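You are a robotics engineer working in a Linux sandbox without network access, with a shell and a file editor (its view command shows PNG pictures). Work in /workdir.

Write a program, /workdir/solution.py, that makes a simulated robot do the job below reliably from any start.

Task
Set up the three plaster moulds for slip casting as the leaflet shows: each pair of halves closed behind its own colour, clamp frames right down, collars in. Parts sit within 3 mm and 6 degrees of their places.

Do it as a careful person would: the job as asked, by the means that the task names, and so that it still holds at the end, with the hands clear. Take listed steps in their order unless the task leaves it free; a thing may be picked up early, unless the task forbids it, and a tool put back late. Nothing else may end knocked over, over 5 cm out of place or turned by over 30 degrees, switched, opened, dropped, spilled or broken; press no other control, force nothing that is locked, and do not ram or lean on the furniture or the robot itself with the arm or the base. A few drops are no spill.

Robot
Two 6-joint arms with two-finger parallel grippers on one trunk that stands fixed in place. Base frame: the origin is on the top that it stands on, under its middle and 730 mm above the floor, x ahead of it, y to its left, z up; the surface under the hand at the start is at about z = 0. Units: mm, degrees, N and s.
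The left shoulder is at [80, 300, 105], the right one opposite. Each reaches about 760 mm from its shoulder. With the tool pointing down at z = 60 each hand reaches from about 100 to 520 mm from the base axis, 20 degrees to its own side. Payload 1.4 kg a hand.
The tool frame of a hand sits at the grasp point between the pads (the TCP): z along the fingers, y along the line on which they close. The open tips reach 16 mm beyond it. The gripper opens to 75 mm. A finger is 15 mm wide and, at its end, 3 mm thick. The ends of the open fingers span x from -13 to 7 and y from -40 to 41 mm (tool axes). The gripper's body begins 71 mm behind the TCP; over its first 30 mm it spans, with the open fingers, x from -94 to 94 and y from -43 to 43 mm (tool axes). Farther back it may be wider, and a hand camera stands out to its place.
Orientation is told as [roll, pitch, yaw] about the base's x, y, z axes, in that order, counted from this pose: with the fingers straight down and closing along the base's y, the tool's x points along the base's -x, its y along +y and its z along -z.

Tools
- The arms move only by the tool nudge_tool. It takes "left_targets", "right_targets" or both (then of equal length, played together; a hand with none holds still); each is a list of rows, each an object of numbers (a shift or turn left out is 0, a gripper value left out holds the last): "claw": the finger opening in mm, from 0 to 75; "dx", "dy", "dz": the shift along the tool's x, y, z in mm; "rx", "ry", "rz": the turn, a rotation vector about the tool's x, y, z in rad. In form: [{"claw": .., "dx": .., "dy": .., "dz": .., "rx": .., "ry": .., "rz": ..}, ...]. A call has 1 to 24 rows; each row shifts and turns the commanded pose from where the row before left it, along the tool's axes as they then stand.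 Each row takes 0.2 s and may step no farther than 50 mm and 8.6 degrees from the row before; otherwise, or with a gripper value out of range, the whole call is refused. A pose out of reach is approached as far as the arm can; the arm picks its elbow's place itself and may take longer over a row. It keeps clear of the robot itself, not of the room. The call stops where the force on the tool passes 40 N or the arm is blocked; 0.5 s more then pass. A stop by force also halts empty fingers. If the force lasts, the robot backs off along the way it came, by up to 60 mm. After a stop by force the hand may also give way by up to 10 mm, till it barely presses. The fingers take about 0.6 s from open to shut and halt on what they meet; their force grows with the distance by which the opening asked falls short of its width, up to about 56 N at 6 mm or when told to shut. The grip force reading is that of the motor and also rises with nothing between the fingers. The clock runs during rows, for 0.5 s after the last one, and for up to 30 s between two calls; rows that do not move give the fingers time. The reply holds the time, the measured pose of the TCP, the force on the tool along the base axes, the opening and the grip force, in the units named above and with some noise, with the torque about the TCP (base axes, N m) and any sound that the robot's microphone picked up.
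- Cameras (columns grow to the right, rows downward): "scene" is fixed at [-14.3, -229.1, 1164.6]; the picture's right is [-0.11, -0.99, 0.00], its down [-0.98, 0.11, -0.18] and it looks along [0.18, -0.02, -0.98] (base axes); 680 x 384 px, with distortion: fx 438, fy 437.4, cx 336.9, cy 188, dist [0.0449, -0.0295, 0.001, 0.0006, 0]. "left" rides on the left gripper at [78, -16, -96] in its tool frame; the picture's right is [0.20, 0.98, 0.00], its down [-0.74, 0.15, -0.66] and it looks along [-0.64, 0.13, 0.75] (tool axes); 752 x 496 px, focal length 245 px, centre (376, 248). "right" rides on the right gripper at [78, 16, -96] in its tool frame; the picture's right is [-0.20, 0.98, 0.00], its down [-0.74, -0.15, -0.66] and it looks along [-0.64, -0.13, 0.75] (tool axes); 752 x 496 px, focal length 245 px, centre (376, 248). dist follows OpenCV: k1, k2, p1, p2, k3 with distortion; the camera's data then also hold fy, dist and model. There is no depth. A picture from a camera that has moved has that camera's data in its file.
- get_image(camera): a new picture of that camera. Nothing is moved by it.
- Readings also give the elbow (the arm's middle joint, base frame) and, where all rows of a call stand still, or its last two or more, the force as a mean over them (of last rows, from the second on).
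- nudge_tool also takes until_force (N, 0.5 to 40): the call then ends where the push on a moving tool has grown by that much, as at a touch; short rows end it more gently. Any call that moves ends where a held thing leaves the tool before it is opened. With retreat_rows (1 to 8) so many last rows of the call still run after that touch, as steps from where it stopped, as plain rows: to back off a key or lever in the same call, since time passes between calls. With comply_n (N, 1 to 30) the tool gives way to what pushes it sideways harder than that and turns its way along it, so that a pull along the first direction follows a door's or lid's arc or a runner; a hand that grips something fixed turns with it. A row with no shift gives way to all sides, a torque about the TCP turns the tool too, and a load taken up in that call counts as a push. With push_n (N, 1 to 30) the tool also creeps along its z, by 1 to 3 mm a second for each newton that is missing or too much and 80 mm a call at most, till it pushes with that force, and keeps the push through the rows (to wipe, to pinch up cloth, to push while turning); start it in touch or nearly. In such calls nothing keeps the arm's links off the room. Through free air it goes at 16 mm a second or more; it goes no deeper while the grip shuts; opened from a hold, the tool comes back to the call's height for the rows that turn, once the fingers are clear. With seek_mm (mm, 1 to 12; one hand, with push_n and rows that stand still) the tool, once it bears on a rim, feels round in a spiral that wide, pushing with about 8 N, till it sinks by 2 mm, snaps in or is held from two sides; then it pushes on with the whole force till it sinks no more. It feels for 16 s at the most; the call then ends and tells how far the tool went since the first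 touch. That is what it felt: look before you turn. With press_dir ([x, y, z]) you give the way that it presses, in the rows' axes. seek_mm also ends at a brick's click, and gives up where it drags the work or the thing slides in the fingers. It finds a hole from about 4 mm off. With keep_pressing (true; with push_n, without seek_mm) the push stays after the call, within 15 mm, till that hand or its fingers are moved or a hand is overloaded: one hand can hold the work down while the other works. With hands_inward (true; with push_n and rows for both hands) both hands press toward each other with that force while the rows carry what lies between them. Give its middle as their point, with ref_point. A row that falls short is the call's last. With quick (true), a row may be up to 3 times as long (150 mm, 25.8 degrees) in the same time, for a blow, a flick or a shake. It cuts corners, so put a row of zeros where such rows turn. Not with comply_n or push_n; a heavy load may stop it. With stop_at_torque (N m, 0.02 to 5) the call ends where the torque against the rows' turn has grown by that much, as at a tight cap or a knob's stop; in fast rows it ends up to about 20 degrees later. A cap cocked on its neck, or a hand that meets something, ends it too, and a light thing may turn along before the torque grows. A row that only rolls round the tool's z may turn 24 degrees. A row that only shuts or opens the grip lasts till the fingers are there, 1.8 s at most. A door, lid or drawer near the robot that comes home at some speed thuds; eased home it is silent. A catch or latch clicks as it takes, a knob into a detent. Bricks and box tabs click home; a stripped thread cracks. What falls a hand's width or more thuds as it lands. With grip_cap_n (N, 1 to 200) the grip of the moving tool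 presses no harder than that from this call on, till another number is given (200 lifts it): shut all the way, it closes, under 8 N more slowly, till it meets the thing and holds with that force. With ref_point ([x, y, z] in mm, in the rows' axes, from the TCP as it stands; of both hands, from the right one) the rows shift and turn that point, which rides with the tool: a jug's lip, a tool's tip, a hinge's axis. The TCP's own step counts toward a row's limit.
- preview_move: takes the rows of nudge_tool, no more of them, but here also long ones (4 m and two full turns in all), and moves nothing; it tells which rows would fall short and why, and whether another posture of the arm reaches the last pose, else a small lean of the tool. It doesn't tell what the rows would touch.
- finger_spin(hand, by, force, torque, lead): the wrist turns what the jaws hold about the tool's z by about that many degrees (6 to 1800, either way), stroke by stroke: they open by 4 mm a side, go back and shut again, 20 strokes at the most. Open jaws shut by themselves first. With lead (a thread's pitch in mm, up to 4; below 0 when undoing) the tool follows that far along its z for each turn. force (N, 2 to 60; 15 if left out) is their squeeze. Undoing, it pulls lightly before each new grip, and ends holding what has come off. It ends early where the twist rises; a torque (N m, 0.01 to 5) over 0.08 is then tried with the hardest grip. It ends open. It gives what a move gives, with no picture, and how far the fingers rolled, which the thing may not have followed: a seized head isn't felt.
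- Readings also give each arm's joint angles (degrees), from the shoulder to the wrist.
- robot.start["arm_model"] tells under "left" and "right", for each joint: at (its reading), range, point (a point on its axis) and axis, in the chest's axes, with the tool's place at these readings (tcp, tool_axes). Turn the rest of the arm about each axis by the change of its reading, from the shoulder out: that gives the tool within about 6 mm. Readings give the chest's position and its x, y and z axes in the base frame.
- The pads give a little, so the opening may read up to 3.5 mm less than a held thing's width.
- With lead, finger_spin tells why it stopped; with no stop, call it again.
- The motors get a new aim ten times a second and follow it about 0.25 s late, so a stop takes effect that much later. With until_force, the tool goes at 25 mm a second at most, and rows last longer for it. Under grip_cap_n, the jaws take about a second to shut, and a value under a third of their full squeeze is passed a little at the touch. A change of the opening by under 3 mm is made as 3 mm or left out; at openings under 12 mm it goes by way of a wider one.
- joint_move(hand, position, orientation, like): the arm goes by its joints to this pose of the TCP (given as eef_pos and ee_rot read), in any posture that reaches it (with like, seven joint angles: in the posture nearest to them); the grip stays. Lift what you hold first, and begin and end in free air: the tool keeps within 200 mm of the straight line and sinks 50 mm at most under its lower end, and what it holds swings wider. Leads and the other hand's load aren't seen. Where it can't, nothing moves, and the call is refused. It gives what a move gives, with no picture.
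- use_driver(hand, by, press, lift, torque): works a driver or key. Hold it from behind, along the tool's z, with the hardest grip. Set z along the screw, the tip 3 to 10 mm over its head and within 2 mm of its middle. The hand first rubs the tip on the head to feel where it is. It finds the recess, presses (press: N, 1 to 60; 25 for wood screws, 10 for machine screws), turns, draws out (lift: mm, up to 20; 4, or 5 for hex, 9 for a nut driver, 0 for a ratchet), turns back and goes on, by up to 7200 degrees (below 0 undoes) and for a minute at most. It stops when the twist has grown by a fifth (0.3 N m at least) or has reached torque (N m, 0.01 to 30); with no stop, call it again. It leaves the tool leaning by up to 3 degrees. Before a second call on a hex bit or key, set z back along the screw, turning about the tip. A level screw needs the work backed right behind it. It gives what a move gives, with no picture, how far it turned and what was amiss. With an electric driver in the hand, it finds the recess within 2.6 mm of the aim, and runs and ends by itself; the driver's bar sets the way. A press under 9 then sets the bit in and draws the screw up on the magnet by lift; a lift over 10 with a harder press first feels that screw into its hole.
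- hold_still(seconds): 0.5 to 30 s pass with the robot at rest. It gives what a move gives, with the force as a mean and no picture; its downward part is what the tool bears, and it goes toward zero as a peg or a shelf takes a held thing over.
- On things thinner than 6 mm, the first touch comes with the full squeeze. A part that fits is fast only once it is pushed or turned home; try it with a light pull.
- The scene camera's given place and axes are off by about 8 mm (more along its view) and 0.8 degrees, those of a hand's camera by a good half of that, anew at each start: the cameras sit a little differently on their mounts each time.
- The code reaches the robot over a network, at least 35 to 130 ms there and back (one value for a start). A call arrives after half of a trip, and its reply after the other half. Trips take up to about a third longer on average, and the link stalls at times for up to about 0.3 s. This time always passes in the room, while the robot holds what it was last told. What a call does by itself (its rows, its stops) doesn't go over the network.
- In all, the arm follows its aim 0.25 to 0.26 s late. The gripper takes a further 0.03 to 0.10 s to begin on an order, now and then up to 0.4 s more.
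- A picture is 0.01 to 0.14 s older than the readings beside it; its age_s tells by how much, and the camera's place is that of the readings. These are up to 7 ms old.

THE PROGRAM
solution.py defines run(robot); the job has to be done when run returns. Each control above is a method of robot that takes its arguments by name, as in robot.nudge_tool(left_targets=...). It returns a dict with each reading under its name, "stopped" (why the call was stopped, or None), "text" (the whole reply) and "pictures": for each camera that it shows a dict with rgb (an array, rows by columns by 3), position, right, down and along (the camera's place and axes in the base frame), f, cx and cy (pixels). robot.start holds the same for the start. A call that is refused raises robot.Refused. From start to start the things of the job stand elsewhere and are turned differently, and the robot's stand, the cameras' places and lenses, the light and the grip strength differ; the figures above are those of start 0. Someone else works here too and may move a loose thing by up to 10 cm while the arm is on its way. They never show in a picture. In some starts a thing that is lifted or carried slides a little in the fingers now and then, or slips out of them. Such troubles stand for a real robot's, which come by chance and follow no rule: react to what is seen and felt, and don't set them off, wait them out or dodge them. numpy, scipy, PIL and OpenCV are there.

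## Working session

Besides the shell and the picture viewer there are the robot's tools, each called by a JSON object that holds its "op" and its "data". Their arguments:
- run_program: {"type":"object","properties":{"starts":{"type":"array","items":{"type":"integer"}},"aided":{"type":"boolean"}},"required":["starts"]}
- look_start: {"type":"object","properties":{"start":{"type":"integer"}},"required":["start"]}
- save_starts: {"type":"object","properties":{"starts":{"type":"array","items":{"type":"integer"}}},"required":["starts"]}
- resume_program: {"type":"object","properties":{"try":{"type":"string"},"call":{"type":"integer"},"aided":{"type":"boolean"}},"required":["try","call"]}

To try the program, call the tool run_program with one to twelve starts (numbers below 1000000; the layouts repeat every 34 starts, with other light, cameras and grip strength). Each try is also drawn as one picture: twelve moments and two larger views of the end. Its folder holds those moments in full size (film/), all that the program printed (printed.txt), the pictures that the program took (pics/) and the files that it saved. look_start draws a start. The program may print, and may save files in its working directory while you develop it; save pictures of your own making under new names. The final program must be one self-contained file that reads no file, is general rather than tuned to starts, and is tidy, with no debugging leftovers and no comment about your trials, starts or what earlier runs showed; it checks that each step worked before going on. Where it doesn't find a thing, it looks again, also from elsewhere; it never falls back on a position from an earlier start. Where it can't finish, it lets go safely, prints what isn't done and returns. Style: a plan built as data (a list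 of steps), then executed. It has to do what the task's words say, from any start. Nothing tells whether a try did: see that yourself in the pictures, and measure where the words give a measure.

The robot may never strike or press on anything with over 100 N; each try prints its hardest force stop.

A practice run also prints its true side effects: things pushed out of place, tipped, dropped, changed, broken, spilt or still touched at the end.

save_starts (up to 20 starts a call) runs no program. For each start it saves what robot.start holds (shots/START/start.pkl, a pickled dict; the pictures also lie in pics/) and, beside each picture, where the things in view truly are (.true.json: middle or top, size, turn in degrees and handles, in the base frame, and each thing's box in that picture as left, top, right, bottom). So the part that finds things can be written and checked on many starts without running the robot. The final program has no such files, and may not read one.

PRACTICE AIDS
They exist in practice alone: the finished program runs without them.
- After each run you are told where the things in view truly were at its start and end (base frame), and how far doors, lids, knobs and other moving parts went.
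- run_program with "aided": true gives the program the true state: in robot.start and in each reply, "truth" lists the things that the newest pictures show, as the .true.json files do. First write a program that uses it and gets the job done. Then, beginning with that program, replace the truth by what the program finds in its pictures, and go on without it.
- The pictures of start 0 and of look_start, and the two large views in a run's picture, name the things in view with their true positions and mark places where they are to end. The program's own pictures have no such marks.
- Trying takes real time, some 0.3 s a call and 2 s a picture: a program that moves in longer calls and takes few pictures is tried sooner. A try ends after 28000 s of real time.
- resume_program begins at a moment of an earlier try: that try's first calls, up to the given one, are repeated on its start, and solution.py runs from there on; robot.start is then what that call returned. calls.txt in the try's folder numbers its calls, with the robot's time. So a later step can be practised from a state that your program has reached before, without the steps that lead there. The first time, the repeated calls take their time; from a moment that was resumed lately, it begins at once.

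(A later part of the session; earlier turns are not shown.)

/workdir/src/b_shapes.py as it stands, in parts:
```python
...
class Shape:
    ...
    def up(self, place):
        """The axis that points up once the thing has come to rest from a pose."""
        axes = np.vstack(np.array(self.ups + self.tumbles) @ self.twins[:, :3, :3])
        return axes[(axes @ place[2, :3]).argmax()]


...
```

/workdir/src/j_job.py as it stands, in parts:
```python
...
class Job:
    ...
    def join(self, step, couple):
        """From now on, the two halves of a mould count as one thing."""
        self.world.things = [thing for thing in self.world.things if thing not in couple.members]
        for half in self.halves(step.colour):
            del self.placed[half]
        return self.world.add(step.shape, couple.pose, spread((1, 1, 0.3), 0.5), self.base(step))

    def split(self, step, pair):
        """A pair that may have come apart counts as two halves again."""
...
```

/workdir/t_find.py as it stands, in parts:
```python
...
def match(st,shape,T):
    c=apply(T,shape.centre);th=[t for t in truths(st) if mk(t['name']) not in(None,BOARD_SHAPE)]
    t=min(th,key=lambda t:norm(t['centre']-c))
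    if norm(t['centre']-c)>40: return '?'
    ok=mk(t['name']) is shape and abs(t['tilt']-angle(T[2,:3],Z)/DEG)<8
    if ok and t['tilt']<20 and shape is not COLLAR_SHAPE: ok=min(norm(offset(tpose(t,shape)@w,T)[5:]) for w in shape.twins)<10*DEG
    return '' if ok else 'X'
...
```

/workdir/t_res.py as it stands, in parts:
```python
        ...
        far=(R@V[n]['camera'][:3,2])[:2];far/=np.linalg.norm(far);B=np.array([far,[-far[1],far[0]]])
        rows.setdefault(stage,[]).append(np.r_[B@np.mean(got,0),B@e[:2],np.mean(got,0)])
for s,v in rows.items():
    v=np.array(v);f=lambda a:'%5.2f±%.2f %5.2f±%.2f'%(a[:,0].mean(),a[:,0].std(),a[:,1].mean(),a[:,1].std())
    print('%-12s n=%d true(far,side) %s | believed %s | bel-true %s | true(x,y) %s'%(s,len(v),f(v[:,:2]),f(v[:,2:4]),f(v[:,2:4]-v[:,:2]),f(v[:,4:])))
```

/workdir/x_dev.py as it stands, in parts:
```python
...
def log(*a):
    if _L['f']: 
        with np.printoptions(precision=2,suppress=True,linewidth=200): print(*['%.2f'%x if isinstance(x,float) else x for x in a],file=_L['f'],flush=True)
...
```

```bash
cd /workdir; mkdir -p old/v7 && cp src/*.py old/v7/; export OMP_NUM_THREADS=1 OPENBLAS_NUM_THREADS=1; python t_end.py 021; python t_res.py 021; grep "==" runs/021_start180/log.txt | grep -v "== risk" | cut -c1-150 | head -90
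```

```text
021_start170 tilt -3.0 bcollar(3.5 0.5)=3.6 rR(3.2 -0.4)=3.2 bR(2.4 0.1)=2.4 gcollar(2.0 0.7)=2.1 gframe(2.0 0.5)=2.1
021_start172 tilt 0.0 gR(1.5 -0.3)=1.6 gframe(0.9 -1.0)=1.3 bcollar(0.2 -1.0)=1.0 rcollar(-0.3 0.9)=1.0 rL(-0.9 0.3)=0.9
021_start173 tilt 0.0 rframe(-1.0 -2.0)=2.2 rcollar(-1.0 -2.0)=2.2 rL(-1.5 -0.8)=1.7 bL(-1.4 0.2)=1.5 rfoot(-1.0 -1.0)=1.4
021_start176 tilt 0.0 gcollar(1.7 -0.2)=1.7 gR(1.3 -0.3)=1.3 gL(-0.5 0.9)=1.1 rframe(-1.0 -0.0)=1.0 rfoot(-1.0 -0.0)=1.0
021_start177 tilt 0.0 gcollar(1.6 -0.7)=1.8 rcollar(-1.3 -1.1)=1.7 rframe(0.1 -1.2)=1.2 bcollar(1.0 0.5)=1.1 rfoot(0.9 -0.6)=1.1
021_start178 tilt -0.0 bcollar(0.2 2.1)=2.1 rcollar(1.0 1.7)=1.9 gcollar(1.7 0.8)=1.9 rframe(-0.0 1.5)=1.5 bframe(-0.6 1.0)=1.1
021_start179 tilt 0.0 gcollar(2.1 0.2)=2.1 bcollar(1.6 1.2)=2.0 bR(1.2 1.2)=1.7 gframe(1.0 1.1)=1.5 bframe(0.6 1.1)=1.3
021_start181 tilt 0.0 bcollar(0.9 -1.0)=1.3 gcollar(0.0 -1.0)=1.0 rcollar(-0.2 -1.0)=1.0 gfoot(1.0 0.0)=1.0 gR(0.4 0.7)=0.8
021_start188 tilt -0.0 rL(-0.5 1.5)=1.6 rR(0.5 1.5)=1.6 rframe(0.0 1.5)=1.5 gfoot(1.0 0.5)=1.1 gcollar(1.0 -0.5)=1.1
021_start190 tilt -0.0 rcollar(-0.6 1.9)=2.0 rframe(0.3 1.6)=1.6 bframe(-0.8 1.4)=1.6 gframe(0.2 1.6)=1.6 gcollar(0.2 1.6)=1.6
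021_start196 tilt -0.0 bframe(1.3 -0.3)=1.3 gR(0.5 1.2)=1.3 bR(0.9 -0.4)=0.9 rL(0.2 -0.9)=0.9 gfoot(-0.9 -0.1)=0.9
foot         n=33 true(far,side) -0.24±0.83  0.22±0.59 | believed -0.08±0.65  0.09±0.65 | bel-true  0.16±0.51 -0.13±0.46 | true(x,y) -0.25±0.82 -0.16±0.62
left half    n=33 true(far,side)  0.10±1.10 -0.20±0.93 | believed -0.32±1.18 -0.18±0.59 | bel-true -0.41±0.44  0.02±0.57 | true(x,y) -0.84±0.72  0.07±0.94
right half   n=34 true(far,side) -0.23±1.54 -0.03±0.89 | believed -0.23±1.58  0.01±0.87 | bel-true  0.00±0.77  0.03±0.77 | true(x,y)  1.03±1.10  0.23±0.95
closed pair  n=33 true(far,side)  0.40±0.66 -0.04±0.76 | believed -0.65±0.55 -0.03±0.57 | bel-true -1.05±0.53  0.02±0.74 | true(x,y) -0.37±0.63  0.17±0.78
frame        n=31 true(far,side) -0.01±0.81 -0.08±0.86 | believed -0.34±0.58  0.00±0.52 | bel-true -0.33±0.70  0.08±0.75 | true(x,y) -0.14±0.82  0.34±0.77
collar       n=30 true(far,side)  0.24±1.04  0.06±0.89 | believed  0.06±0.79 -0.06±0.48 | bel-true -0.18±0.60 -0.11±0.80 | true(x,y)  0.16±0.88  0.22±1.04
== SCENE missing []
== DO foot of the blue mould right True 0.00 [ 347. -442.   11.] 0 56
== RESULT foot of the blue mould [0.1 0.3 -1.0 0.0 0.0 -0.1] []
== DO foot of the red mould left True 0.30 [310. 238.  20.] 10 56
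== RESULT foot of the red mould [0.7 -0.8 -1.0 0.4 -0.0 -0.0] []
== DO foot of the green mould left True 0.10 [252. 390.  20.] 0 56
== RESULT foot of the green mould [0.2 -0.6 0.1 0.2 -0.3 -0.2] []
== DO left half of the red mould left True 0.40 [158. 150.  28.] 10 56
== RESULT left half of the red mould [-2.0 -2.6 1.2 -0.3 0.7 -0.3] []
== DO left half of the blue mould right True 1.20 [ 227. -224.   44.] 0 56
== RESULT left half of the blue mould [-1.4 -0.6 0.6 0.1 0.0 -0.1] []
== DO left half of the green mould left True 1.20 [303. 302.  39.] 0 56
== RESULT left half of the green mould [-0.3 -0.0 1.1 0.5 0.1 -0.2] []
== DO right half of the green mould right True 1.30 [ 367. -237.   39.] 10 56
== RESULT right half of the green mould [2.1 -1.2 0.6 -0.0 -0.6 0.3] ['[-0.3 -0.3 0.2 0.2 -0.3 0.2]']
== DO right half of the red mould right False 8.20 [ 166. -377.   29.] 20 25
== DO right half of the red mould left True 0.90 [311. 114.  32.] 10 56
== RESULT right half of the red mould [0.9 -0.8 1.0 -0.1 -0.5 -0.0] ['[-1.4 -2.5 0.1 0.1 -0.1 -0.0]']
== DO right half of the blue mould left False 13.50 [562. 345.  14.] 110 56
== DO right half of the blue mould left False 8.50 [368. 306.  23.] 50 56
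== DO right half of the blue mould right True 1.30 [253.  83.  44.] 10 56
== RESULT right half of the blue mould [1.9 0.0 -0.1 0.1 -0.1 -6.0] ['[-1.7 -0.3 -0.1 0.2 0.1 0.1]']
== SEEN foot of the blue mould [0.3 0.2 -0.7 0.4 0.2 -0.2] []
== SEEN left half of the blue mould [-2.6 0.3 0.3 0.3 0.1 0.4] [0.95, 0.8]
== SEEN right half of the blue mould [2.9 -0.3 0.5 -0.3 0.2 -8.7] [0.95, 0.83]
== UNDO right half of the blue mould
== DO right half of the blue mould right True 2.10 [244. -57.  74.] 10 56
== RESULT right half of the blue mould [1.1 -0.3 -0.2 -0.3 -0.9 0.3] ['[-2.3 -0.1 -0.0 0.4 0.0 0.3]']
== DO closed pair of the red mould right True 0.40 [360. -17.  62.] 10 50
== RESULT closed pair of the red mould [0.9 -1.2 0.8 -0.3 -0.9 -0.3] []
== DO closed pair of the blue mould right True 1.00 [262. -52.  74.] 10 50
== RESULT closed pair of the blue mould [-0.4 1.3 0.6 1.0 -0.2 0.1] []
== DO closed pair of the green mould right True 0.30 [162. -88.  67.] 10 50
== RESULT closed pair of the green mould [0.4 -0.1 0.4 0.9 -0.2 -0.1] []
== DO frame of the blue mould right True 0.70 [ 451. -239.   17.] 10 58
== RESULT frame of the blue mould [0.7 -0.3 0.7 0.3 -1.2 0.9] ['[0.6 -0.4 0.2 0.1 -0.5 0.9]']
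== DO frame of the red mould right True 1.00 [ 451. -334.   17.] 10 58
== TROUBLE the frame is not where it was
== SEEN foot of the red mould [1.0 -1.4 -0.3 0.3 0.4 0.3] [0.51]
== SEEN closed pair of the red mould [0.4 0.5 0.6 0.6 -0.0 2.7] [0.79, 0.77]
== LOST frame [360. -20.  67.]
== TROUBLE a frame is nowhere to be seen
== SEEN foot of the blue mould [0.2 0.2 -0.8 0.5 0.1 -0.1] []
== SEEN closed pair of the blue mould [-0.4 -0.7 -0.1 -0.4 0.0 0.9] [0.97, 0.81]
== SEEN frame of the blue mould [0.6 -0.1 0.1 -0.2 0.8 1.2] [0.88, 0.8]
== SEEN foot of the red mould [1.0 -1.4 -0.2 0.3 0.4 0.4] [0.53]
== SEEN closed pair of the red mould [0.3 0.3 0.7 0.5 0.2 2.8] [0.82, 0.79]
== LOST frame [360. -20.  67.]
== TROUBLE a frame is nowhere to be seen
== SEEN foot of the blue mould [0.2 0.2 -0.8 0.5 0.1 -0.1] []
== SEEN closed pair of the blue mould [-0.6 -0.8 0.0 -0.5 0.1 1.1] [0.9, 0.81]
== SEEN frame of the blue mould [0.6 -0.1 0.2 -1.0 1.4 1.3] [0.84, 0.82]
== SEEN foot of the red mould [0.9 -1.4 -0.2 0.3 0.4 0.4] [0.61]
== SEEN closed pair of the red mould [0.5 0.4 0.7 0.4 0.0 2.8] [0.82, 0.77]
== LOST frame [360. -20.  67.]
== CRASH Traceback (most recent call last):
== END cpu 390.14
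```

```bash
cd /workdir && for r in runs/021*; do echo "${r#runs/021_start}: $(grep -h '== TROUBLE\|== UNDO\|== PUT' $r/log.txt | sed 's/== TROUBLE the //; s/== //; s/ mould//; s/ of the / /' | cut -c1-60 | tr '\n' ';')  $(grep '== END' $r/log.txt)"; done
```

```text
170:   == END cpu 164.59
172:   == END cpu 205.61
173: foot slipped out;  == END cpu 232.80
176: left arm was stopped: out of reach;left arm was stopped: out of reach;left arm was stopped: out of reach;left arm was stopped: out of reach;fingers can't be brought over the foot;  == END cpu 238.39
177:   == END cpu 167.01
178:   == END cpu 217.06
179:   == END cpu 171.18
180: UNDO right half blue;frame is not where it was;TROUBLE a frame is nowhere to be seen;TROUBLE a frame is nowhere to be seen;  == END cpu 390.14
181:   == END cpu 210.72
188: TROUBLE there is no free way;PUT AWAY [217.  37.   9.];blue half is not where it was;green half is not where it was;  == END cpu 255.98
190:   == END cpu 488.37
196: foot blue does not go in;PUT AWAY [340.   0.   9.];foot green does not go in;PUT AWAY [228. -56.   9.];  == END cpu 230.32
```

```bash
cd /workdir && grep -n "== TROUBLE the frame is not" runs/021_start180/log.txt; n=$(grep -n "== TROUBLE the frame is not" runs/021_start180/log.txt | head -1 | cut -d: -f1); sed -n "$((n-42)),$((n))p" runs/021_start180/log.txt | grep -v "^  drive" | cut -c1-170; echo; grep -h "== RESULT\|== SEEN\|centring" runs/021_start170/log.txt | tail -42 | cut -c1-170
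```

```text
1175:== TROUBLE the frame is not where it was
look 250 bed:88 red p:84 board:95 frame:70 blue :82 foot:66 green:80
sinking 0 [0.2 0.1 -10.3 1.3 -1.3 -0.3]
steer [0.2 0.0 -8.0 1.3 -1.3 -0.3] [-0.14 -1.63  4.44 -4.62 -0.35  0.17] 
load 0.75 [0.0 -0.0 -0.0 0.0 -0.2 -0.0]
look 251 bed:93 red p:83 board:99 frame:72 blue :83 foot:63 green:82
sinking 0 [0.4 -0.2 -1.6 0.1 0.0 -0.2]
steer [0.3 -0.2 -4.1 0.1 0.0 -0.2] [ 0.    0.6   0.   -0.12  0.09  0.13] 
load 0.84 [0.0 -0.0 -0.0 -0.0 0.2 -0.0]
look 252 bed:89 red p:83 board:98 frame:71 blue :83 foot:68 green:86
sinking 1 [0.4 -1.4 -1.0 -0.4 -0.1 -0.2]
centring 0.00 [1.1 -1.3 -1.0 -0.4 -0.1 -0.1]
steer [1.1 -1.3 -0.6 -0.4 -0.1 -0.1] [ 0.    0.    0.   -0.02  0.56  0.05] 
load 0.85 [0.0 -0.0 -0.0 -0.0 0.1 -0.0]
look 253 bed:89 red p:82 board:99 frame:73 blue :83 foot:75 green:84
centring 0.00 [0.8 -1.6 -1.0 -0.6 -0.1 -0.1]
steer [0.8 -1.6 -0.6 -0.6 -0.1 -0.1] [0.   0.   0.   0.12 1.06 0.  ] 1.50
load 0.85 [0.0 -0.0 -0.0 -0.0 0.1 -0.0]
look 254 bed:89 red p:83 board:99 frame:69 blue :84 foot:73 green:85
centring 1.50 [0.5 -1.8 -0.9 -0.7 -0.1 -0.1]
steer [0.5 -1.8 -0.5 -0.7 -0.1 -0.1] [ 0.    0.    0.    0.37  1.49 -0.02] 3.00
load 0.87 [-0.0 -0.0 -0.1 -0.0 -0.1 -0.0]
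look 255 bed:92 red p:83 board:99 frame:72 blue :83 foot:72 green:83
centring 3.00 [0.5 -1.7 -1.1 -0.6 -0.0 -0.1]
steer [0.5 -1.7 -0.7 -0.6 -0.0 -0.1] [ 0.    0.    0.    0.49  1.93 -0.02] 4.50
load 0.88 [0.0 -0.0 -0.0 -0.0 -0.0 -0.0]
look 256 bed:90 red p:83 board:99 frame:73 blue :83 foot:71 green:83
centring 4.50 [0.3 -1.6 -1.1 -0.5 -0.0 -0.1]
steer [0.3 -1.6 -0.7 -0.5 -0.0 -0.1] [ 0.    0.    0.    0.76  2.27 -0.05] 6.00
load 0.87 [0.0 -0.0 -0.0 -0.0 0.0 -0.0]
look 257 bed:90 red p:84 board:99 frame:74 blue :83 foot:72 green:83
look 258 frame:61 board:98 bed:87 red p:78 frame:75 blue :85 green:84
confirm 0.61 0.09
== TROUBLE the frame is not where it was

== RESULT frame of the green mould [-0.1 0.4 -0.1 1.1 0.4 -0.0] ['[0.1 0.9 0.1 0.4 0.0 0.1]']
centring 0.00 [1.1 0.5 -0.4 1.2 -0.3 -0.0]
centring 0.00 [1.1 0.2 -0.4 1.6 -0.4 0.0]
centring 1.50 [1.1 0.2 -0.5 1.5 -0.3 0.0]
centring 3.00 [1.1 -0.0 -0.5 1.6 -0.3 -0.0]
centring 4.50 [1.0 -0.1 -0.5 1.6 -0.2 -0.0]
== RESULT frame of the blue mould [0.6 -0.0 1.6 0.1 -0.4 0.1] ['[1.1 0.6 0.2 0.4 -0.0 -0.0]']
centring 0.00 [2.5 1.0 -0.8 1.6 -1.1 0.2]
centring 0.00 [2.4 1.0 -0.5 1.9 -0.5 0.2]
centring 1.50 [2.3 1.2 -0.5 2.0 -0.4 0.1]
centring 3.00 [2.2 1.2 -0.5 2.0 -0.4 0.1]
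centring 4.50 [1.9 1.2 -0.5 2.0 -0.3 0.2]
== RESULT frame of the red mould [2.2 1.3 0.6 0.7 -0.6 0.5] ['[1.7 2.2 0.3 0.3 -0.0 0.4]']
centring 0.00 [1.2 1.0 -0.8 -0.1 -0.6 -0.4]
centring 0.00 [1.0 1.0 -0.8 -0.5 -0.3 0.2]
centring 1.50 [0.8 0.9 -0.9 -0.6 -0.4 0.3]
centring 3.00 [0.2 0.9 -1.2 -0.6 -0.6 0.2]
== RESULT collar of the green mould [0.3 0.4 0.6 -0.3 0.0 -0.0] ['[-0.8 1.9 0.5 0.4 0.2 -0.5]', '[0.0 1.3 0.6 0.9 0.5 -0.2]']
centring 0.00 [2.0 -0.1 -0.8 -0.5 0.0 0.1]
centring 0.00 [1.8 0.0 -0.8 -0.7 0.0 0.2]
centring 1.50 [1.7 0.0 -0.8 -0.7 0.0 0.3]
centring 3.00 [1.6 0.0 -0.8 -0.6 0.1 0.3]
centring 4.50 [1.4 0.2 -0.8 -0.7 0.1 0.2]
== RESULT collar of the blue mould [0.8 0.1 0.7 -0.3 -0.2 -0.0] ['[1.2 1.1 0.7 0.2 0.0 0.2]', '[0.8 1.1 1.0 0.7 -0.0 0.0]']
centring 0.00 [1.5 1.1 -0.7 -0.5 0.3 0.3]
centring 0.00 [1.5 1.0 -0.7 -0.5 0.4 0.4]
centring 1.50 [1.4 1.0 -0.9 -0.5 0.6 0.3]
centring 3.00 [1.2 0.7 -1.1 -0.2 1.5 0.1]
centring 4.50 [0.8 0.3 -1.7 0.0 2.9 -0.3]
== RESULT collar of the red mould [1.2 0.0 0.4 0.2 -0.1 0.0] ['[2.0 1.6 1.0 0.1 0.1 0.2]', '[1.6 0.8 0.6 0.3 0.2 -0.0]']
== SEEN foot of the red mould [0.1 0.5 -1.3 0.2 0.3 0.1] []
== SEEN closed pair of the red mould [2.4 1.4 1.1 0.2 -0.6 0.2] [0.75, 0.76]
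== SEEN frame of the red mould [1.5 0.5 0.5 0.4 -0.2 0.1] [0.7, 0.84]
== SEEN collar of the red mould [1.2 -0.0 0.8 0.0 -0.4 -0.0] [0.95, 0.87]
== SEEN foot of the blue mould [0.7 -0.0 -0.9 -0.0 0.0 -0.4] []
== SEEN closed pair of the blue mould [0.8 0.4 0.5 -0.1 0.5 -0.4] [0.84, 0.76]
== SEEN frame of the blue mould [1.2 0.4 0.4 0.3 0.9 -0.8] [0.76, 0.81]
== SEEN collar of the blue mould [2.5 0.1 1.1 -0.4 0.3 -0.0] [0.94, 0.94]
== SEEN foot of the green mould [-0.2 0.2 -1.0 0.2 0.2 -0.0] []
== SEEN closed pair of the green mould [0.0 2.0 0.9 0.9 0.2 -0.2] [0.73, 0.82]
== SEEN frame of the green mould [1.1 0.9 -0.1 1.5 0.7 -0.2] [0.92, 0.83]
== SEEN collar of the green mould [1.5 0.5 0.9 -0.0 -0.1 0.0] [0.94, 0.92]
```

```bash
cd /workdir && export OMP_NUM_THREADS=1 OPENBLAS_NUM_THREADS=1; cat > /tmp/tb.py <<'E'
import glob,pickle,numpy as np,sys
for r in sorted(glob.glob('runs/02[01]*')):
    d=pickle.load(open(r+'/log.pkl','rb'));S=d['scenes'];o=''
    for k in (0,len(S)//2,-1):
        th=dict((n,T) for n,T in S[k]['things'])
        if 'bed' not in th: continue
        B=th['bed'];o+=' | up(bed x,y) %5.2f %5.2f z %.1f'%(np.degrees(B[2,0]),np.degrees(B[2,1]),B[2,3])
    print(r[5:],o)
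E
python /tmp/tb.py; sed -i 's/        rows.setdefault(stage,\[\])/        rows.setdefault(stage+(" "+col if len(sys.argv)>2 else ""),[])/' t_res.py; sed -i "s/np.r_\[B@np.mean(got,0),B@e\[:2\],np.mean(got,0)\]/np.r_[B@np.mean(got,0),B@e[:2],np.mean(got,0),e[:2]]/; s/| true(x,y) %s'%/| true(x,y) %s | bel(x,y) %s'%/; s/f(v\[:,4:\])))/f(v[:,4:6]),f(v[:,6:])))/; s/%-12s/%-17s/" t_res.py; python t_res.py '02[01]' 1 | sort | grep -v half | cut -c1-22,85-
```

```text
020_start136  | up(bed x,y) -3.05 -0.60 z 7.1 | up(bed x,y) -2.96 -0.72 z 7.1 | up(bed x,y) -2.96 -0.72 z 7.1
020_start137  | up(bed x,y) -0.05 -0.00 z 8.6 | up(bed x,y) -0.09 -0.09 z 8.5 | up(bed x,y) -0.17 -0.59 z 8.4
020_start140  | up(bed x,y) -0.03 -0.40 z 8.1 | up(bed x,y) -0.35 -0.38 z 8.9 | up(bed x,y) -0.07 -0.64 z 7.8
020_start141  | up(bed x,y) -0.09 -0.29 z 8.5 | up(bed x,y) -0.13 -0.52 z 7.7 | up(bed x,y) -0.05 -0.11 z 8.3
020_start149  | up(bed x,y) -0.08 -0.09 z 9.2 | up(bed x,y) -0.11 -0.03 z 8.2 | up(bed x,y) -0.11 -0.42 z 6.7
020_start150  | up(bed x,y)  0.17 -0.52 z 7.6 | up(bed x,y) -0.03 -0.12 z 8.8 | up(bed x,y) -3.00 -0.42 z 8.1
020_start154  | up(bed x,y) -0.09 -0.33 z 8.8 | up(bed x,y)  0.44 -0.32 z 7.1 | up(bed x,y) -0.27 -0.34 z 8.8
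020_start156  | up(bed x,y) -0.19 -0.14 z 8.9 | up(bed x,y) -0.12 -0.28 z 8.4 | up(bed x,y) -0.22 -0.40 z 8.9
020_start158  | up(bed x,y)  0.18 -0.23 z 9.1 | up(bed x,y)  0.26 -0.42 z 8.6 | up(bed x,y) -0.20 -0.01 z 8.5
020_start162  | up(bed x,y) -0.17 -0.09 z 8.9 | up(bed x,y) -0.38 -0.42 z 8.5 | up(bed x,y) -0.38 -0.42 z 8.5
020_start163  | up(bed x,y)  0.04 -0.24 z 8.8 | up(bed x,y)  0.17 -0.29 z 8.5 | up(bed x,y)  0.07  0.11 z 8.8
020_start164  | up(bed x,y) -0.85  6.82 z 5.4 | up(bed x,y) -2.91 -0.66 z 8.2 | up(bed x,y) -2.83 -0.59 z 7.5
021_start170  | up(bed x,y) -2.97 -0.78 z 7.3 | up(bed x,y) -2.70 -0.59 z 6.9 | up(bed x,y) -3.09 -0.23 z 7.1
021_start172  | up(bed x,y) -0.04 -0.08 z 8.9 | up(bed x,y)  0.24 -0.25 z 8.7 | up(bed x,y)  0.26  0.05 z 8.8
021_start173  | up(bed x,y)  0.01 -0.15 z 9.0 | up(bed x,y) -0.04 -0.12 z 8.9 | up(bed x,y)  0.03 -0.10 z 8.7
021_start176  | up(bed x,y) -0.16 -0.34 z 8.0 | up(bed x,y) -0.69 -0.69 z 7.1 | up(bed x,y) -0.19 -0.18 z 8.3
021_start177  | up(bed x,y) -0.08 -0.01 z 8.7 | up(bed x,y)  0.39 -0.36 z 8.1 | up(bed x,y) -0.43 -0.07 z 8.9
021_start178  | up(bed x,y)  0.06 -0.27 z 8.2 | up(bed x,y)  0.06 -0.37 z 8.1 | up(bed x,y)  0.17 -0.30 z 6.9
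021_start179  | up(bed x,y)  0.25 -0.29 z 7.2 | up(bed x,y) -0.05 -0.38 z 8.0 | up(bed x,y) -0.19 -0.11 z 8.0
021_start180  | up(bed x,y) -0.09 -0.27 z 8.7 | up(bed x,y) -0.00 -0.11 z 8.5 | up(bed x,y) -0.14 -0.26 z 8.7
021_start181  | up(bed x,y) -0.01 -0.29 z 8.1 | up(bed x,y) -0.06  0.02 z 7.7 | up(bed x,y) -0.33 -0.13 z 6.7
021_start188  | up(bed x,y) -0.21 -0.17 z 8.9 | up(bed x,y) -0.40 -0.38 z 8.6 | up(bed x,y) -0.16 -0.31 z 9.1
021_start190  | up(bed x,y) -0.22 -0.05 z 8.9 | up(bed x,y) -0.48 -0.05 z 9.1 | up(bed x,y) -0.08 -0.12 z 8.9
021_start196  | up(bed x,y) -0.14 -0.08 z 9.0 | up(bed x,y) -0.25 -0.23 z 9.0 | up(bed x,y) -0.03 -0.35 z 8.9
closed pair blue  n=18.15±0.51 | bel-true -1.19±0.46 -0.04±0.49 | true(x,y) -0.48±0.49  0.29±0.48 | bel(x,y) -0.28±0.44 -0.08±1.03
closed pair green n=18.38±0.58 | bel-true -1.09±0.68  0.29±0.77 | true(x,y) -0.01±0.59  0.36±0.89 | bel(x,y) -0.23±0.58 -0.26±0.72
closed pair red   n=19.16±0.66 | bel-true -0.61±0.49  0.16±0.73 | true(x,y) -0.34±0.82  0.07±0.75 | bel(x,y)  0.06±0.62 -0.12±0.81
collar blue       n=16.08±0.49 | bel-true  0.01±0.60 -0.05±0.86 | true(x,y)  0.05±0.74  0.59±0.93 | bel(x,y) -0.14±0.81  0.06±0.51
collar green      n=16.12±0.59 | bel-true -0.50±0.68 -0.25±1.02 | true(x,y)  0.33±1.10  0.31±1.08 | bel(x,y)  0.10±0.73 -0.27±0.58
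collar red        n=17.20±0.80 | bel-true -0.11±0.59  0.08±0.56 | true(x,y) -0.38±0.83  0.13±1.64 | bel(x,y) -0.25±0.67 -0.01±1.28
foot blue         n=22.16±0.59 | bel-true  0.13±0.54 -0.31±0.42 | true(x,y)  0.03±0.92  0.02±0.59 | bel(x,y)  0.13±0.63  0.00±0.61
foot green        n=21.06±0.71 | bel-true -0.14±0.50 -0.13±0.57 | true(x,y) -0.19±0.74 -0.28±0.60 | bel(x,y)  0.07±0.73 -0.27±0.62
foot red          n=22.06±0.59 | bel-true  0.25±0.42  0.17±0.50 | true(x,y) -0.12±0.83 -0.10±0.88 | bel(x,y) -0.19±0.64  0.07±0.66
frame blue        n=17.21±0.62 | bel-true -0.25±0.60 -0.01±0.71 | true(x,y) -0.42±0.77  0.62±0.82 | bel(x,y) -0.28±0.55  0.08±0.64
frame green       n=16.20±0.69 | bel-true -0.32±0.89  0.01±0.71 | true(x,y)  0.29±0.56  0.45±0.93 | bel(x,y) -0.06±0.47 -0.15±0.89
frame red         n=18.09±0.69 | bel-true -0.16±0.92 -0.02±0.78 | true(x,y) -0.17±0.82  0.26±1.15 | bel(x,y)  0.12±0.59 -0.24±0.99
```

```bash
cd /workdir && export OMP_NUM_THREADS=1 OPENBLAS_NUM_THREADS=1; python vw.py 021_start180 257,258 150 2 >/dev/null 2>&1; sed -n 1,200p src/b_shapes.py
```

```text
# ---------------------------------------------------------------- shapes

HEIGHTS = {"red": 46, "blue": 70, "green": 58}
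PITCH = 105
POCKETS = {"red": -PITCH, "blue": 0, "green": PITCH}
BOARD, FLOOR, FOOT, SHOULDER, SPIGOT = 9, 12, 17.8, 22.6, 9.1


def box(x, y, z):
    return np.array(list(itertools.product(x, y, z)), float)


def drum(levels, sides=12):
    """Corners of a round body, given as (radius, height) pairs."""
    turns = np.arange(sides) * 2 * math.pi / sides
    return np.array([(r * math.cos(t), r * math.sin(t), z) for r, z in levels for t in turns])


def hull(corners):
    """The planes (outward normal, offset) of a convex body."""
    return np.unique(np.round(ConvexHull(corners).equations, 4) + 0.0, axis=0)


class Shape:
    """A rigid thing: convex solids that hide and collide, and points along the edges that show."""

    def __init__(self, name, colour=None, sides=1, spacing=2.5):
        self.name, self.colour, self.spacing, self.parts = name, colour, spacing, [self]
        self.ups, self.tumbles = [Z], []      # the axes that may point up: as it is laid down, and after a fall
        self.twins = np.array([pose(turn=rot(Z * 2 * math.pi * i / sides)) for i in range(sides)])
        self.corners, self.planes, self.rows, self.patches, self.barrels = [], [], [], [], []

    def solid(self, corners):
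        self.corners.append(np.asarray(corners, float))
        self.planes.append(hull(corners))

    def line(self, a, b, face, other, weight=1.0):
        """An edge between two faces with the given outward normals."""
        a, b = np.asarray(a, float), np.asarray(b, float)
        count = max(2, round(norm(b - a) / self.spacing))
        for t in (np.arange(count) + 0.8) / (count + 0.6):
            self.rows.append(np.r_[a + t * (b - a), unit(b - a), unit(face), unit(other), weight])

    def loop(self, corners, face, others=None, weight=1.0):
        for i, a in enumerate(corners):
            self.line(a, corners[(i + 1) % len(corners)], face, face if others is None else others[i], weight)

    def square(self, x, y, z, face, outward=1, weight=1.0):
        """A level rectangle whose edges lead on to upright faces."""
        corners = [(x[0], y[0], z), (x[1], y[0], z), (x[1], y[1], z), (x[0], y[1], z)]
        self.loop(corners, face, [outward * n for n in (-Y, X, Y, -X)], weight)

    def arc(self, radius, z, face, wall, span=(0, 2 * math.pi), weight=1.0):
        """A level arc; its wall's normal is given as (outward, upward)."""
        count = max(4, round(radius * (span[1] - span[0]) / self.spacing))
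        for t in span[0] + (np.arange(count) + 0.5) / count * (span[1] - span[0]):
            out = np.array([math.cos(t), math.sin(t), 0])
            self.rows.append(np.r_[radius * out + z * Z, np.cross(Z, out), face,
                                   unit(wall[0] * out + wall[1] * Z), weight])

    def patch(self, colour, centre, u, v):
        """A rectangle of one colour that faces along u x v."""
        centre, u, v = (np.asarray(a, float) for a in (centre, u, v))
        face = unit(np.cross(u, v))
        corners = np.array([centre - u - v, centre + u - v, centre + u + v, centre - u + v])
        self.patches.append((colour, corners, face))
        self.loop(corners, face, weight=2.5)

    def finish(self, rounded=0.0):
        """Rounded edges show that far inside the sharp ones."""
        rows = np.array(self.rows).reshape(-1, 13)
        self.points, self.tangents, self.faces, self.others = (rows[:, i:i + 3] for i in (0, 3, 6, 9))
        self.points = self.points - rounded * unit(self.faces + self.others)
        self.weights = rows[:, 12]
        self.outline = np.vstack(self.corners)
        self.centre = (self.outline.min(0) + self.outline.max(0)) / 2
        self.radius = float(np.linalg.norm(self.outline - self.centre, axis=1).max())
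        return self

    def up(self, place):
        """The axis that points up once the thing has come to rest from a pose."""
        axes = np.vstack(np.array(self.ups + self.tumbles) @ self.twins[:, :3, :3])
        return axes[(axes @ place[2, :3]).argmax()]


def half_shape(colour):
    """Origin under the middle of the parting face; x points out of that face."""
    s = Shape(f"{colour} half", "white", 1)
    height = HEIGHTS[colour]
    step, bevel, top, neck = height - SHOULDER, height - 3.4, 23.25, 10.5
    s.solid(box((-28, 0), (-28, 28), (0, step)))
    s.solid(np.vstack([box((-25, 0), (-25, 25), (step, bevel)), box((-top, 0), (-top, top), (height,))]))
    for half, z, face, hollow in ((28, 0, -Z, 15), (28, step, Z, None), (top, height, Z, neck)):
        s.line((-half, -half, z), (-half, half, z), face, -X)
        for side in (-1, 1):
            s.line((-half, side * half, z), (0, side * half, z), face, side * Y)
            if hollow:
                s.line((0, side * hollow, z), (0, side * half, z), face, X)
    s.line((-25, -25, bevel), (-25, 25, bevel), Z, -X, weight=-1)
    for side in (-1, 1):
        s.line((-25, side * 25, bevel), (0, side * 25, bevel), Z, side * Y, weight=-1)
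        for half, z in ((28, (0, step)), (25, (step, bevel))):
            s.line((-half, side * half, z[0]), (-half, side * half, z[1]), -X, side * Y)
            s.line((0, side * half, z[0]), (0, side * half, z[1]), X, side * Y)
        s.line((0, side * neck, height - 16), (0, side * neck, height), X, -side * Y)
    s.arc(neck, height, Z, (-1, 0), (math.pi / 2, 3 * math.pi / 2))
    s.patch(colour, (-18.2, 0, height), 3.1 * X, 17.9 * Y)
    s.patch(colour, (-28, 0, step - 5.3), 3.2 * Z, 22 * Y)
    s.ups, s.tumbles = [Z, X, -X], [Y, -Y, -Z]
    return s.finish()


def pair_shape(colour):
    """Two halves, closed; it has the left one's axes."""
    s, half, mirror = Shape(f"{colour} pair", "white"), HALF_SHAPES[colour], np.diag([-1.0, -1.0, 1.0])
    for corners in half.corners:
        s.solid(np.vstack([corners, corners @ mirror]))
    for turn in (np.eye(3), mirror):
        s.rows += [np.r_[(row[:12].reshape(4, 3) @ turn).ravel(), row[12]] for row in half.rows if row[0] < 0]
        s.patches += [(colour, corners @ turn, face @ turn) for _, corners, face in half.patches]
    s.parts = [half, half]
    return s.finish()


def foot_shape():
    s = Shape("foot", "white", 4)
    s.solid(box((-28, 28), (-28, 28), (0, FOOT)))
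    s.solid(drum([(15, FOOT), (13, 23)]))
    s.square((-28, 28), (-28, 28), FOOT, Z)
    s.square((-28, 28), (-28, 28), 0, -Z)
    for x, y in itertools.product((-1, 1), (-1, 1)):
        s.line((28 * x, 28 * y, 0), (28 * x, 28 * y, FOOT), x * X, y * Y)
    s.arc(13, 23, Z, (5, 2))
    s.arc(15, FOOT, Z, (5, 2))
    s.tumbles = [X, -Z]
    return s.finish()


def frame_shape():
    s = Shape("frame", "orange", 4)
    inner = 25.75
    for side in (-1, 1):
        s.solid(box((side * inner, side * 29), (-29, 29), (0, 16)))
        s.solid(box((-29, 29), (side * inner, side * 29), (0, 16)))
    for z, face in ((0, -Z), (16, Z)):
        s.square((-29, 29), (-29, 29), z, face)
        s.square((-inner, inner), (-inner, inner), z, face, -1)
    for x, y in itertools.product((-1, 1), (-1, 1)):
        s.line((29 * x, 29 * y, 0), (29 * x, 29 * y, 16), x * X, y * Y)
    s.tumbles = [X]
    return s.finish(0.5)


def collar_shape():
    s = Shape("collar", "dark", 24)
    s.solid(drum([(21, SPIGOT), (21, 26)], 20))
    s.solid(drum([(9.5, 0), (9.5, SPIGOT)]))
    s.arc(21, 26, Z, (1, 0))
    s.arc(16.8, 26, Z, (-1, 0.6))
    s.arc(21, SPIGOT, -Z, (1, 0))
    s.arc(9.5, 0, -Z, (1, -3))
    s.barrels.append((21, SPIGOT, 26))
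    s.ups, s.tumbles = [Z, unit((SPIGOT, 0, 12))], [X, -Z]
    return s.finish()


def bed_shape():
    """Origin under the middle pocket; x runs from the red pocket to the green one, the marks lie toward -y."""
    s = Shape("bed", "wood", 1, 4.0)
    front, back = -48, 42
    s.solid(box((-160, 160), (front, back), (0, FLOOR)))
    for side, edge in ((-1, front), (1, back)):
        s.solid(box((-160, 160), (side * 29, edge), (FLOOR, 18)))
        s.solid(box((side * 29, side * (PITCH - 29)), (-29, 29), (FLOOR, 18)))
        s.solid(box((side * (PITCH + 29), side * 160), (-29, 29), (FLOOR, 18)))
    s.square((-160, 160), (front, back), 18, Z)
    s.square((-160, 160), (front, back), 0, -Z)
    for colour, x in POCKETS.items():
        s.square((x - 29, x + 29), (-29, 29), 18, Z, -1)
        s.square((x - 29, x + 29), (-29, 29), FLOOR, Z, -1, weight=0.3)
        s.patch(colour, (x, -38.7, 18), 22 * X, 5.5 * Y)
    return s.finish()


def board_shape():
    s = Shape("board", "brown", 2, 10.0)
    s.solid(box((-165, 165), (-400, 400), (0, BOARD)))
    s.square((-165, 165), (-400, 400), BOARD, Z)
    s.square((-165, 165), (-400, 400), 0, -Z)
    return s.finish()


def leaflet_shape():
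    """Origin under the middle of its lower edge; it leans back along x."""
    s = Shape("leaflet", "white", 1, 10.0)
    corners = np.array([(0, -210, 0), (0, 210, 0), (146, 210, 272), (146, -210, 272)], float)
    s.solid(np.vstack([corners, corners[2:] * (1, 1, 0)]))
    s.loop(corners, unit((-272, 0, 146)))
```

View /workdir/v/a.png

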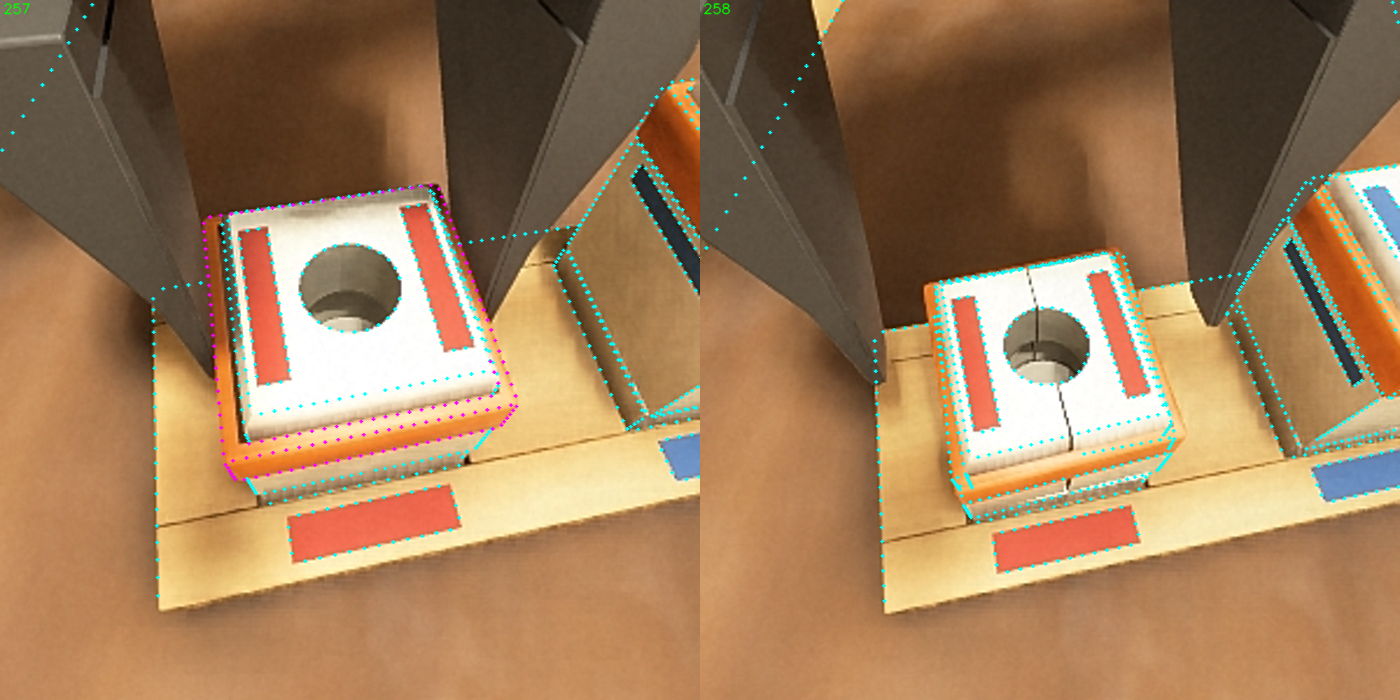

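```bash
cd /workdir && cat > t_cen.py <<'E'
import glob,re,sys,numpy as np
for r in sorted(glob.glob(f'runs/{sys.argv[1]}*')):
    seq=[];out=[]
    for l in open(r+'/log.txt'):
        m=re.match(r'centring \S+ \[(.*)\]',l)
        if m: seq.append('%.1f'%np.hypot(*np.array(m[1].split(),float)[:2]))
        m=re.match(r'== RESULT (frame|collar) of the (\w)',l)
        if m: out.append('%s%s:%s'%(m[1][0].upper(),m[2],'>'.join(seq)));seq=[]
    print(r[-3:],' '.join(out))
E
python t_cen.py 021; grep -n "def painted" -A14 src/c_fit.py
```

```text
170 Fg:1.2>1.1>0.9 Fb:1.2>1.1>1.1>1.1>1.0 Fr:2.7>2.6>2.6>2.5>2.2 Cg:1.6>1.4>1.2>0.9 Cb:2.0>1.8>1.7>1.6>1.4 Cr:1.9>1.8>1.7>1.4>0.9
172 Fb:1.0>1.0>0.9>0.8 Fg:2.2>1.9>1.9>1.5>1.2 Fr:2.3>1.2>1.1>0.9 Cb:0.4 Cg:0.2 Cr:1.6>1.8>1.8>1.7>1.5
173 Fg:1.1>1.3>1.1>0.9>0.8 Fb:1.2>0.9>0.7 Fr:2.4>2.6>2.7>2.7>2.8 Cg:0.4 Cr:3.2>3.3>3.2>3.3>3.1 Cb:0.6
176 Fb:1.5>1.4>0.8 Fg:1.3>1.2>3.0>3.3>3.3 Fr:2.7>2.6>2.5>2.4>2.3 Cb:0.2 Cg:1.3>0.7 Cr:2.7>2.7>2.7>2.6>2.4
177 Fb:1.9>1.8>1.7>1.6>1.6 Fg:1.3>0.7 Fr:1.1>1.7>1.5>0.8 Cg:1.4>1.3>1.1>0.4 Cb:1.3>1.3>1.2>1.2>1.1 Cr:0.9>0.9>0.8
178 Fr:2.1>1.8>1.4>0.6 Fb:2.0>1.8>1.7>0.6 Fg:0.5 Cr:0.3 Cb:1.0>0.9>0.9>1.0>1.0 Cg:1.1>1.1>0.8
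179 Fb:1.6>1.6>1.6>1.3>1.1 Fg:1.2>1.3>1.0>0.8 Fr:3.0>2.9>0.8 Cb:1.7>1.7>1.6>1.4>1.2 Cg:0.2 Cr:0.7
180 Fb:1.1>1.1>1.1>1.0>1.0
181 Fr:1.2>1.5>1.5>1.5>1.2 Fb:0.9 Fg:1.1>1.2>1.1>0.9 Cg:2.3>2.3>2.2>1.2>0.8 Cb:0.8 Cr:1.3>1.1>0.8
188 Fr:0.8 Fb:1.6>1.7>1.3>1.3>0.9 Fg:1.6>1.4>1.0>1.0>0.4 Cr:2.1>0.1 Cb:1.6>1.2>1.1>0.6 Cg:1.0>0.9>0.9
190 Fb:1.2>1.1>0.9>0.8 Fr:1.4>1.1>1.3>0.8 Fg:0.8 Cr:2.2>2.3>2.1>2.1>1.9 Cb:0.9>0.6 Cg:0.1
196 Fb:3.5>2.1>1.3>1.4>1.5 Fr:1.3>1.4>0.7 Fg:2.0>2.1>2.0>1.9>1.9 Cr:0.7 Cb:0.4 Cg:1.8>0.9
63:    def painted(self, solids, seen, grow=0):
64-        """A mask of where convex solids show."""
65-        mask = np.zeros(self.free.shape, np.uint8)
66-        for corners in solids:
67-            there = apply(seen, corners)
68-            if there[:, 2].min() > 5:
69-                outline = cv2.convexHull(self.pixels(there).clip(-9000, 9000).astype(np.float32))
70-                cv2.fillConvexPoly(mask, (outline * 8).round().astype(np.int32), 1, shift=3)
71-        if grow:
72-            mask = cv2.dilate(mask, disc(grow))
73-        return mask > 0
74-
75-    def edge_maps(self):
76-        """For eight directions, how clearly an edge with that normal passes near each pixel."""
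77-        if self.responses is None:
```

```bash
cd /workdir && sed -n 78,245p src/c_fit.py
```

```text
            image = cv2.GaussianBlur(self.smooth.astype(np.float32) / FINE, (0, 0), 0.7)
            gx, gy = (cv2.Sobel(image, -1, *order, scale=1 / 8) for order in ((1, 0), (0, 1)))
            add = np.ones((1, 3), np.float32)
            xx, xy, yy = (cv2.transform(a, add) for a in (gx * gx, gx * gy, gy * gy))
            least = 1.2 + 0.003 * cv2.transform(image, add)
            strength = np.clip((np.sqrt(xx + yy) / least - 1) / 2.5, 0, 1) * self.free
            maps = []
            for turn in np.arange(8) * math.pi / 8:
                c, s = math.cos(turn), math.sin(turn)
                share = (c * c * xx + 2 * c * s * xy + s * s * yy) / (xx + yy + 1e-6)
                share *= share
                maps.append(cv2.GaussianBlur(strength * share * share, (0, 0), 1.0))
            maps = 127 * np.array(maps)
            self.responses = np.pad((maps - 0.6 * maps.mean(0)).round().astype(np.int8), ((0, 0), (PAD, PAD), (PAD, PAD)))
        return self.responses

    def slide(self, shape, seen, reach, hiders=(), most=140):
        """Slides the shape's outline over the picture; gives the best score and the pose that goes with it."""
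        _, pixels, normals, weights = self.edges(shape, seen, hiders)
        if len(pixels) < 12:
            return 0.0, seen
        every = 1 + len(pixels) // most
        pixels, normals, weights = pixels[::every], normals[::every], weights[::every].astype(np.float32)
        reach = int(min(reach, PAD))
        kinds = np.round(np.arctan2(normals[:, 1], normals[:, 0]) / (math.pi / 8)).astype(int) % 8
        cells = pixels.round().astype(int) + PAD - reach
        windows = np.lib.stride_tricks.sliding_window_view(self.edge_maps(), (2 * reach + 1,) * 2, (1, 2))
        scores = np.tensordot(weights / weights.sum() / 127, windows[kinds, cells[:, 1], cells[:, 0]], 1)
        row, column = np.unravel_index(scores.argmax(), scores.shape)
        middle = pixels.mean(0)
        before, after = self.rays(np.array([middle, middle + (column - reach, row - reach)]))
        depth = apply(seen, shape.centre)[2]
        return float(scores[row, column]), shifted(seen, (after - before) * depth)

    def rays(self, pixels):
        return np.column_stack([(pixels - self.middle) / self.f, np.ones(len(pixels))])

    def pixels(self, points):
        """Where points, given in the camera's axes, show."""
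        return self.f * points[:, :2] / np.maximum(points[:, 2:], 1.0) + self.middle

    def shows(self, pixels):
        inside = ((pixels > 3) & (pixels < self.size - 4)).all(1)
        cells = np.where(inside[:, None], pixels, 0).round().astype(int)
        return inside & self.free[cells[:, 1], cells[:, 0]]

    def edges(self, shape, seen, hiders=()):
        """The model's edge points (own axes) with their pixels, image normals and weights."""
        points, tangents, weights = visible_edges(shape, inv(seen)[:3, 3])
        there = apply(seen, points)
        pixels = self.pixels(there)
        keep = self.shows(pixels) & (there[:, 2] > 20)
        for other, place in hiders:
            back = inv(place)
            for planes in other.planes:
                keep &= ~blocked(planes, back[:3, 3], apply(back, there))
        along = self.pixels(apply(seen, points + tangents)) - pixels
        weights = weights * np.minimum(1, np.linalg.norm(along, axis=1) * shape.spacing / 3)
        normals = unit(along[:, ::-1] * (1, -1))
        return points[keep], pixels[keep], normals[keep], weights[keep]

    def search(self, pixels, normals, reach, count=3):
        """The strongest steps in colour across each edge point: offsets in pixels and strengths from 0 to 1."""
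        steps = np.arange(-reach - 2, reach + 3)
        profile = 0
        for side in (-1.3, 0, 1.3):
            at = (pixels + side * normals[:, ::-1] * (1, -1))[:, None] + steps[:, None] * normals[:, None]
            profile = profile + cv2.remap(self.smooth, at.astype(np.float32), None, cv2.INTER_CUBIC,
                                          borderMode=cv2.BORDER_REPLICATE) / (3 * FINE)
        slope = np.linalg.norm(profile[:, 2:] - profile[:, :-2], axis=2) / 2
        before, here, after = slope[:, :-2], slope[:, 1:-1], slope[:, 2:]
        least = 1.5 + 0.012 * profile[:, 2:-2].mean(2)
        peaks = np.where((here > before) & (here >= after) & (here > least), here, 0)
        where = steps[2:-2] + (before - after) / np.minimum(2 * (before - 2 * here + after), -1e-6)
        best = np.argsort(-peaks, axis=1)[:, :count]
        peaks, least, where = (np.take_along_axis(a, best, 1) for a in (peaks, least, where))
        strength = np.clip((peaks - least) / (3 * least), 0, 1) * np.sqrt(peaks / np.maximum(peaks[:, :1], 1e-6))
        return np.where(peaks > 0, where, 0), strength

    def slopes(self, points, seen, normals):
        """How far each point moves along its image normal for a step of the pose in the camera's axes."""
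        there = apply(seen, points)
        scale = self.f / there[:, 2:]
        pull = np.column_stack([normals, -(normals * there[:, :2]).sum(1) / there[:, 2]]) * scale
        return np.hstack([pull, np.cross(there - seen[:3, 3], pull)])


@dataclass
class Fit:
    seen: np.ndarray          # the thing's pose in the camera's axes
    info: np.ndarray          # how sharply the picture alone fixes that pose
    pull: np.ndarray          # the picture's pull away from it, where a prior held it back
    found: np.ndarray         # the weight of the edges that were found: on its side toward -x, and on the other
    shown: np.ndarray         # the same of all its visible edges

    @property
    def length(self):
        return float(self.shown.sum())

    @property
    def support(self):
        return float(self.found.sum() / max(self.length, 1e-6))

    @property
    def lopsided(self):
        """Whether one of its two sides plainly is not where the fit has it."""
        return bool((self.found + 6 < 0.38 * self.shown).any())


def fit_shape(picture, shape, seen, prior=None, hiders=(), reaches=(6, 4, 2, 2)):
    """Moves a pose until the shape's edges lie on the picture's. The prior is (pose, information)."""
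    anchor, stiffness = prior or (seen, np.diag([1 / 30 ** 2] * 3 + [1 / (20 * DEG) ** 2] * 3))
    for reach in reaches:
        points, pixels, normals, weights = picture.edges(shape, seen, hiders)
        if len(points) < 8:
            return Fit(seen, np.zeros((6, 6)), np.zeros(6), np.zeros(2), np.zeros(2))
        where, strength = picture.search(pixels, normals, reach)
        for width in (0.6 * reach, 0.4 * reach, 0.3 * reach):
            moved = ((picture.pixels(apply(seen, points)) - pixels) * normals).sum(1)
            gaps = where - moved[:, None]
            belief = strength * np.exp(-0.5 * (gaps / width) ** 2)
            choice = belief.argmax(1)[:, None]
            gaps, belief = np.take_along_axis(gaps, choice, 1)[:, 0], np.take_along_axis(belief, choice, 1)[:, 0]
            slopes = picture.slopes(points, seen, normals)
            weighted = slopes.T * (belief * weights / max(1.0, 0.3 * reach) ** 2)
            info, pull = weighted @ slopes, weighted @ gaps
            step = np.linalg.solve(info + stiffness, pull + stiffness @ offset(seen, anchor))
            seen = stepped(seen, step)
    found = np.sqrt(strength) * np.exp(-0.5 * ((where - moved[:, None]) / 0.9) ** 2)
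    sides = weights * [points[:, 0] <= 0, points[:, 0] > 0]
    return Fit(seen, info, pull - info @ step, sides @ found.max(1), sides.sum(1))


def track(picture, shape, seen, doubt, hiders=()):
    """Fits a shape near where it is expected; doubt is the covariance of that pose."""
    points, pixels, normals, _ = picture.edges(shape, seen, hiders)
    if len(points) < 8:
        return fit_shape(picture, shape, seen, hiders=hiders, reaches=(2,))
    slopes = picture.slopes(points, seen, normals)
    bends = slopes - normals @ np.linalg.lstsq(normals, slopes, rcond=0.05)[0]
    sway, bend = (math.sqrt(((s @ doubt) * s).sum(1).mean()) for s in (slopes, bends))
    prior, start = (seen, np.linalg.inv(2 * doubt)), seen
    if sway > 1.2:
        count = int(min(bend ** 2 * 1.5, 60))
        steps = np.random.default_rng(0).multivariate_normal(np.zeros(6), doubt, count)
        across = np.diag([1.0, 1.0, 0, 0, 0, 0]) * (shape.radius < 100)
        tries = [picture.slide(shape, stepped(seen, step - across @ step), 3 + 4 * sway, hiders)
                 for step in [np.zeros(6), *steps]]
        start = max(tries, key=lambda t: t[0])[1]
    reaches = (3, 2, 2) if bend < 0.8 else (5, 3, 2, 2) if bend < 2 else (8, 6, 4, 3, 2, 2)
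    return fit_shape(picture, shape, start, prior, hiders, reaches)


def find_mount(picture, hand, opening, given):
    """The camera's true pose on its hand, from where the fingers show; given is its nominal pose."""
    shape, seen = finger_shape(hand, opening), inv(given)
    prior = seen, np.diag([1 / 5.0 ** 2] * 3 + [1 / (0.3 * DEG) ** 2] * 3)
    tries = [picture.slide(shape, shifted(seen, depth * Z), 26) for depth in range(-15, 16, 3)]
    fit = fit_shape(picture, shape, max(tries, key=lambda t: t[0])[1], prior, reaches=(5, 3, 2, 2))
    return inv(fit.seen)


def find_gains(picture):
    """The gains that undo a camera's colour cast, from the brown board that fills much of its first picture."""
    a, b, light = picture.tints()
    brown = (abs(a) < 0.14) & (abs(a - b) < 0.07) & (abs(light - 130) < 70)
    levels = np.cumsum([0, *(np.median(np.r_[tint[brown], np.zeros(500)]) for tint in (a, b))])
    return np.exp(levels.max() - levels)
```

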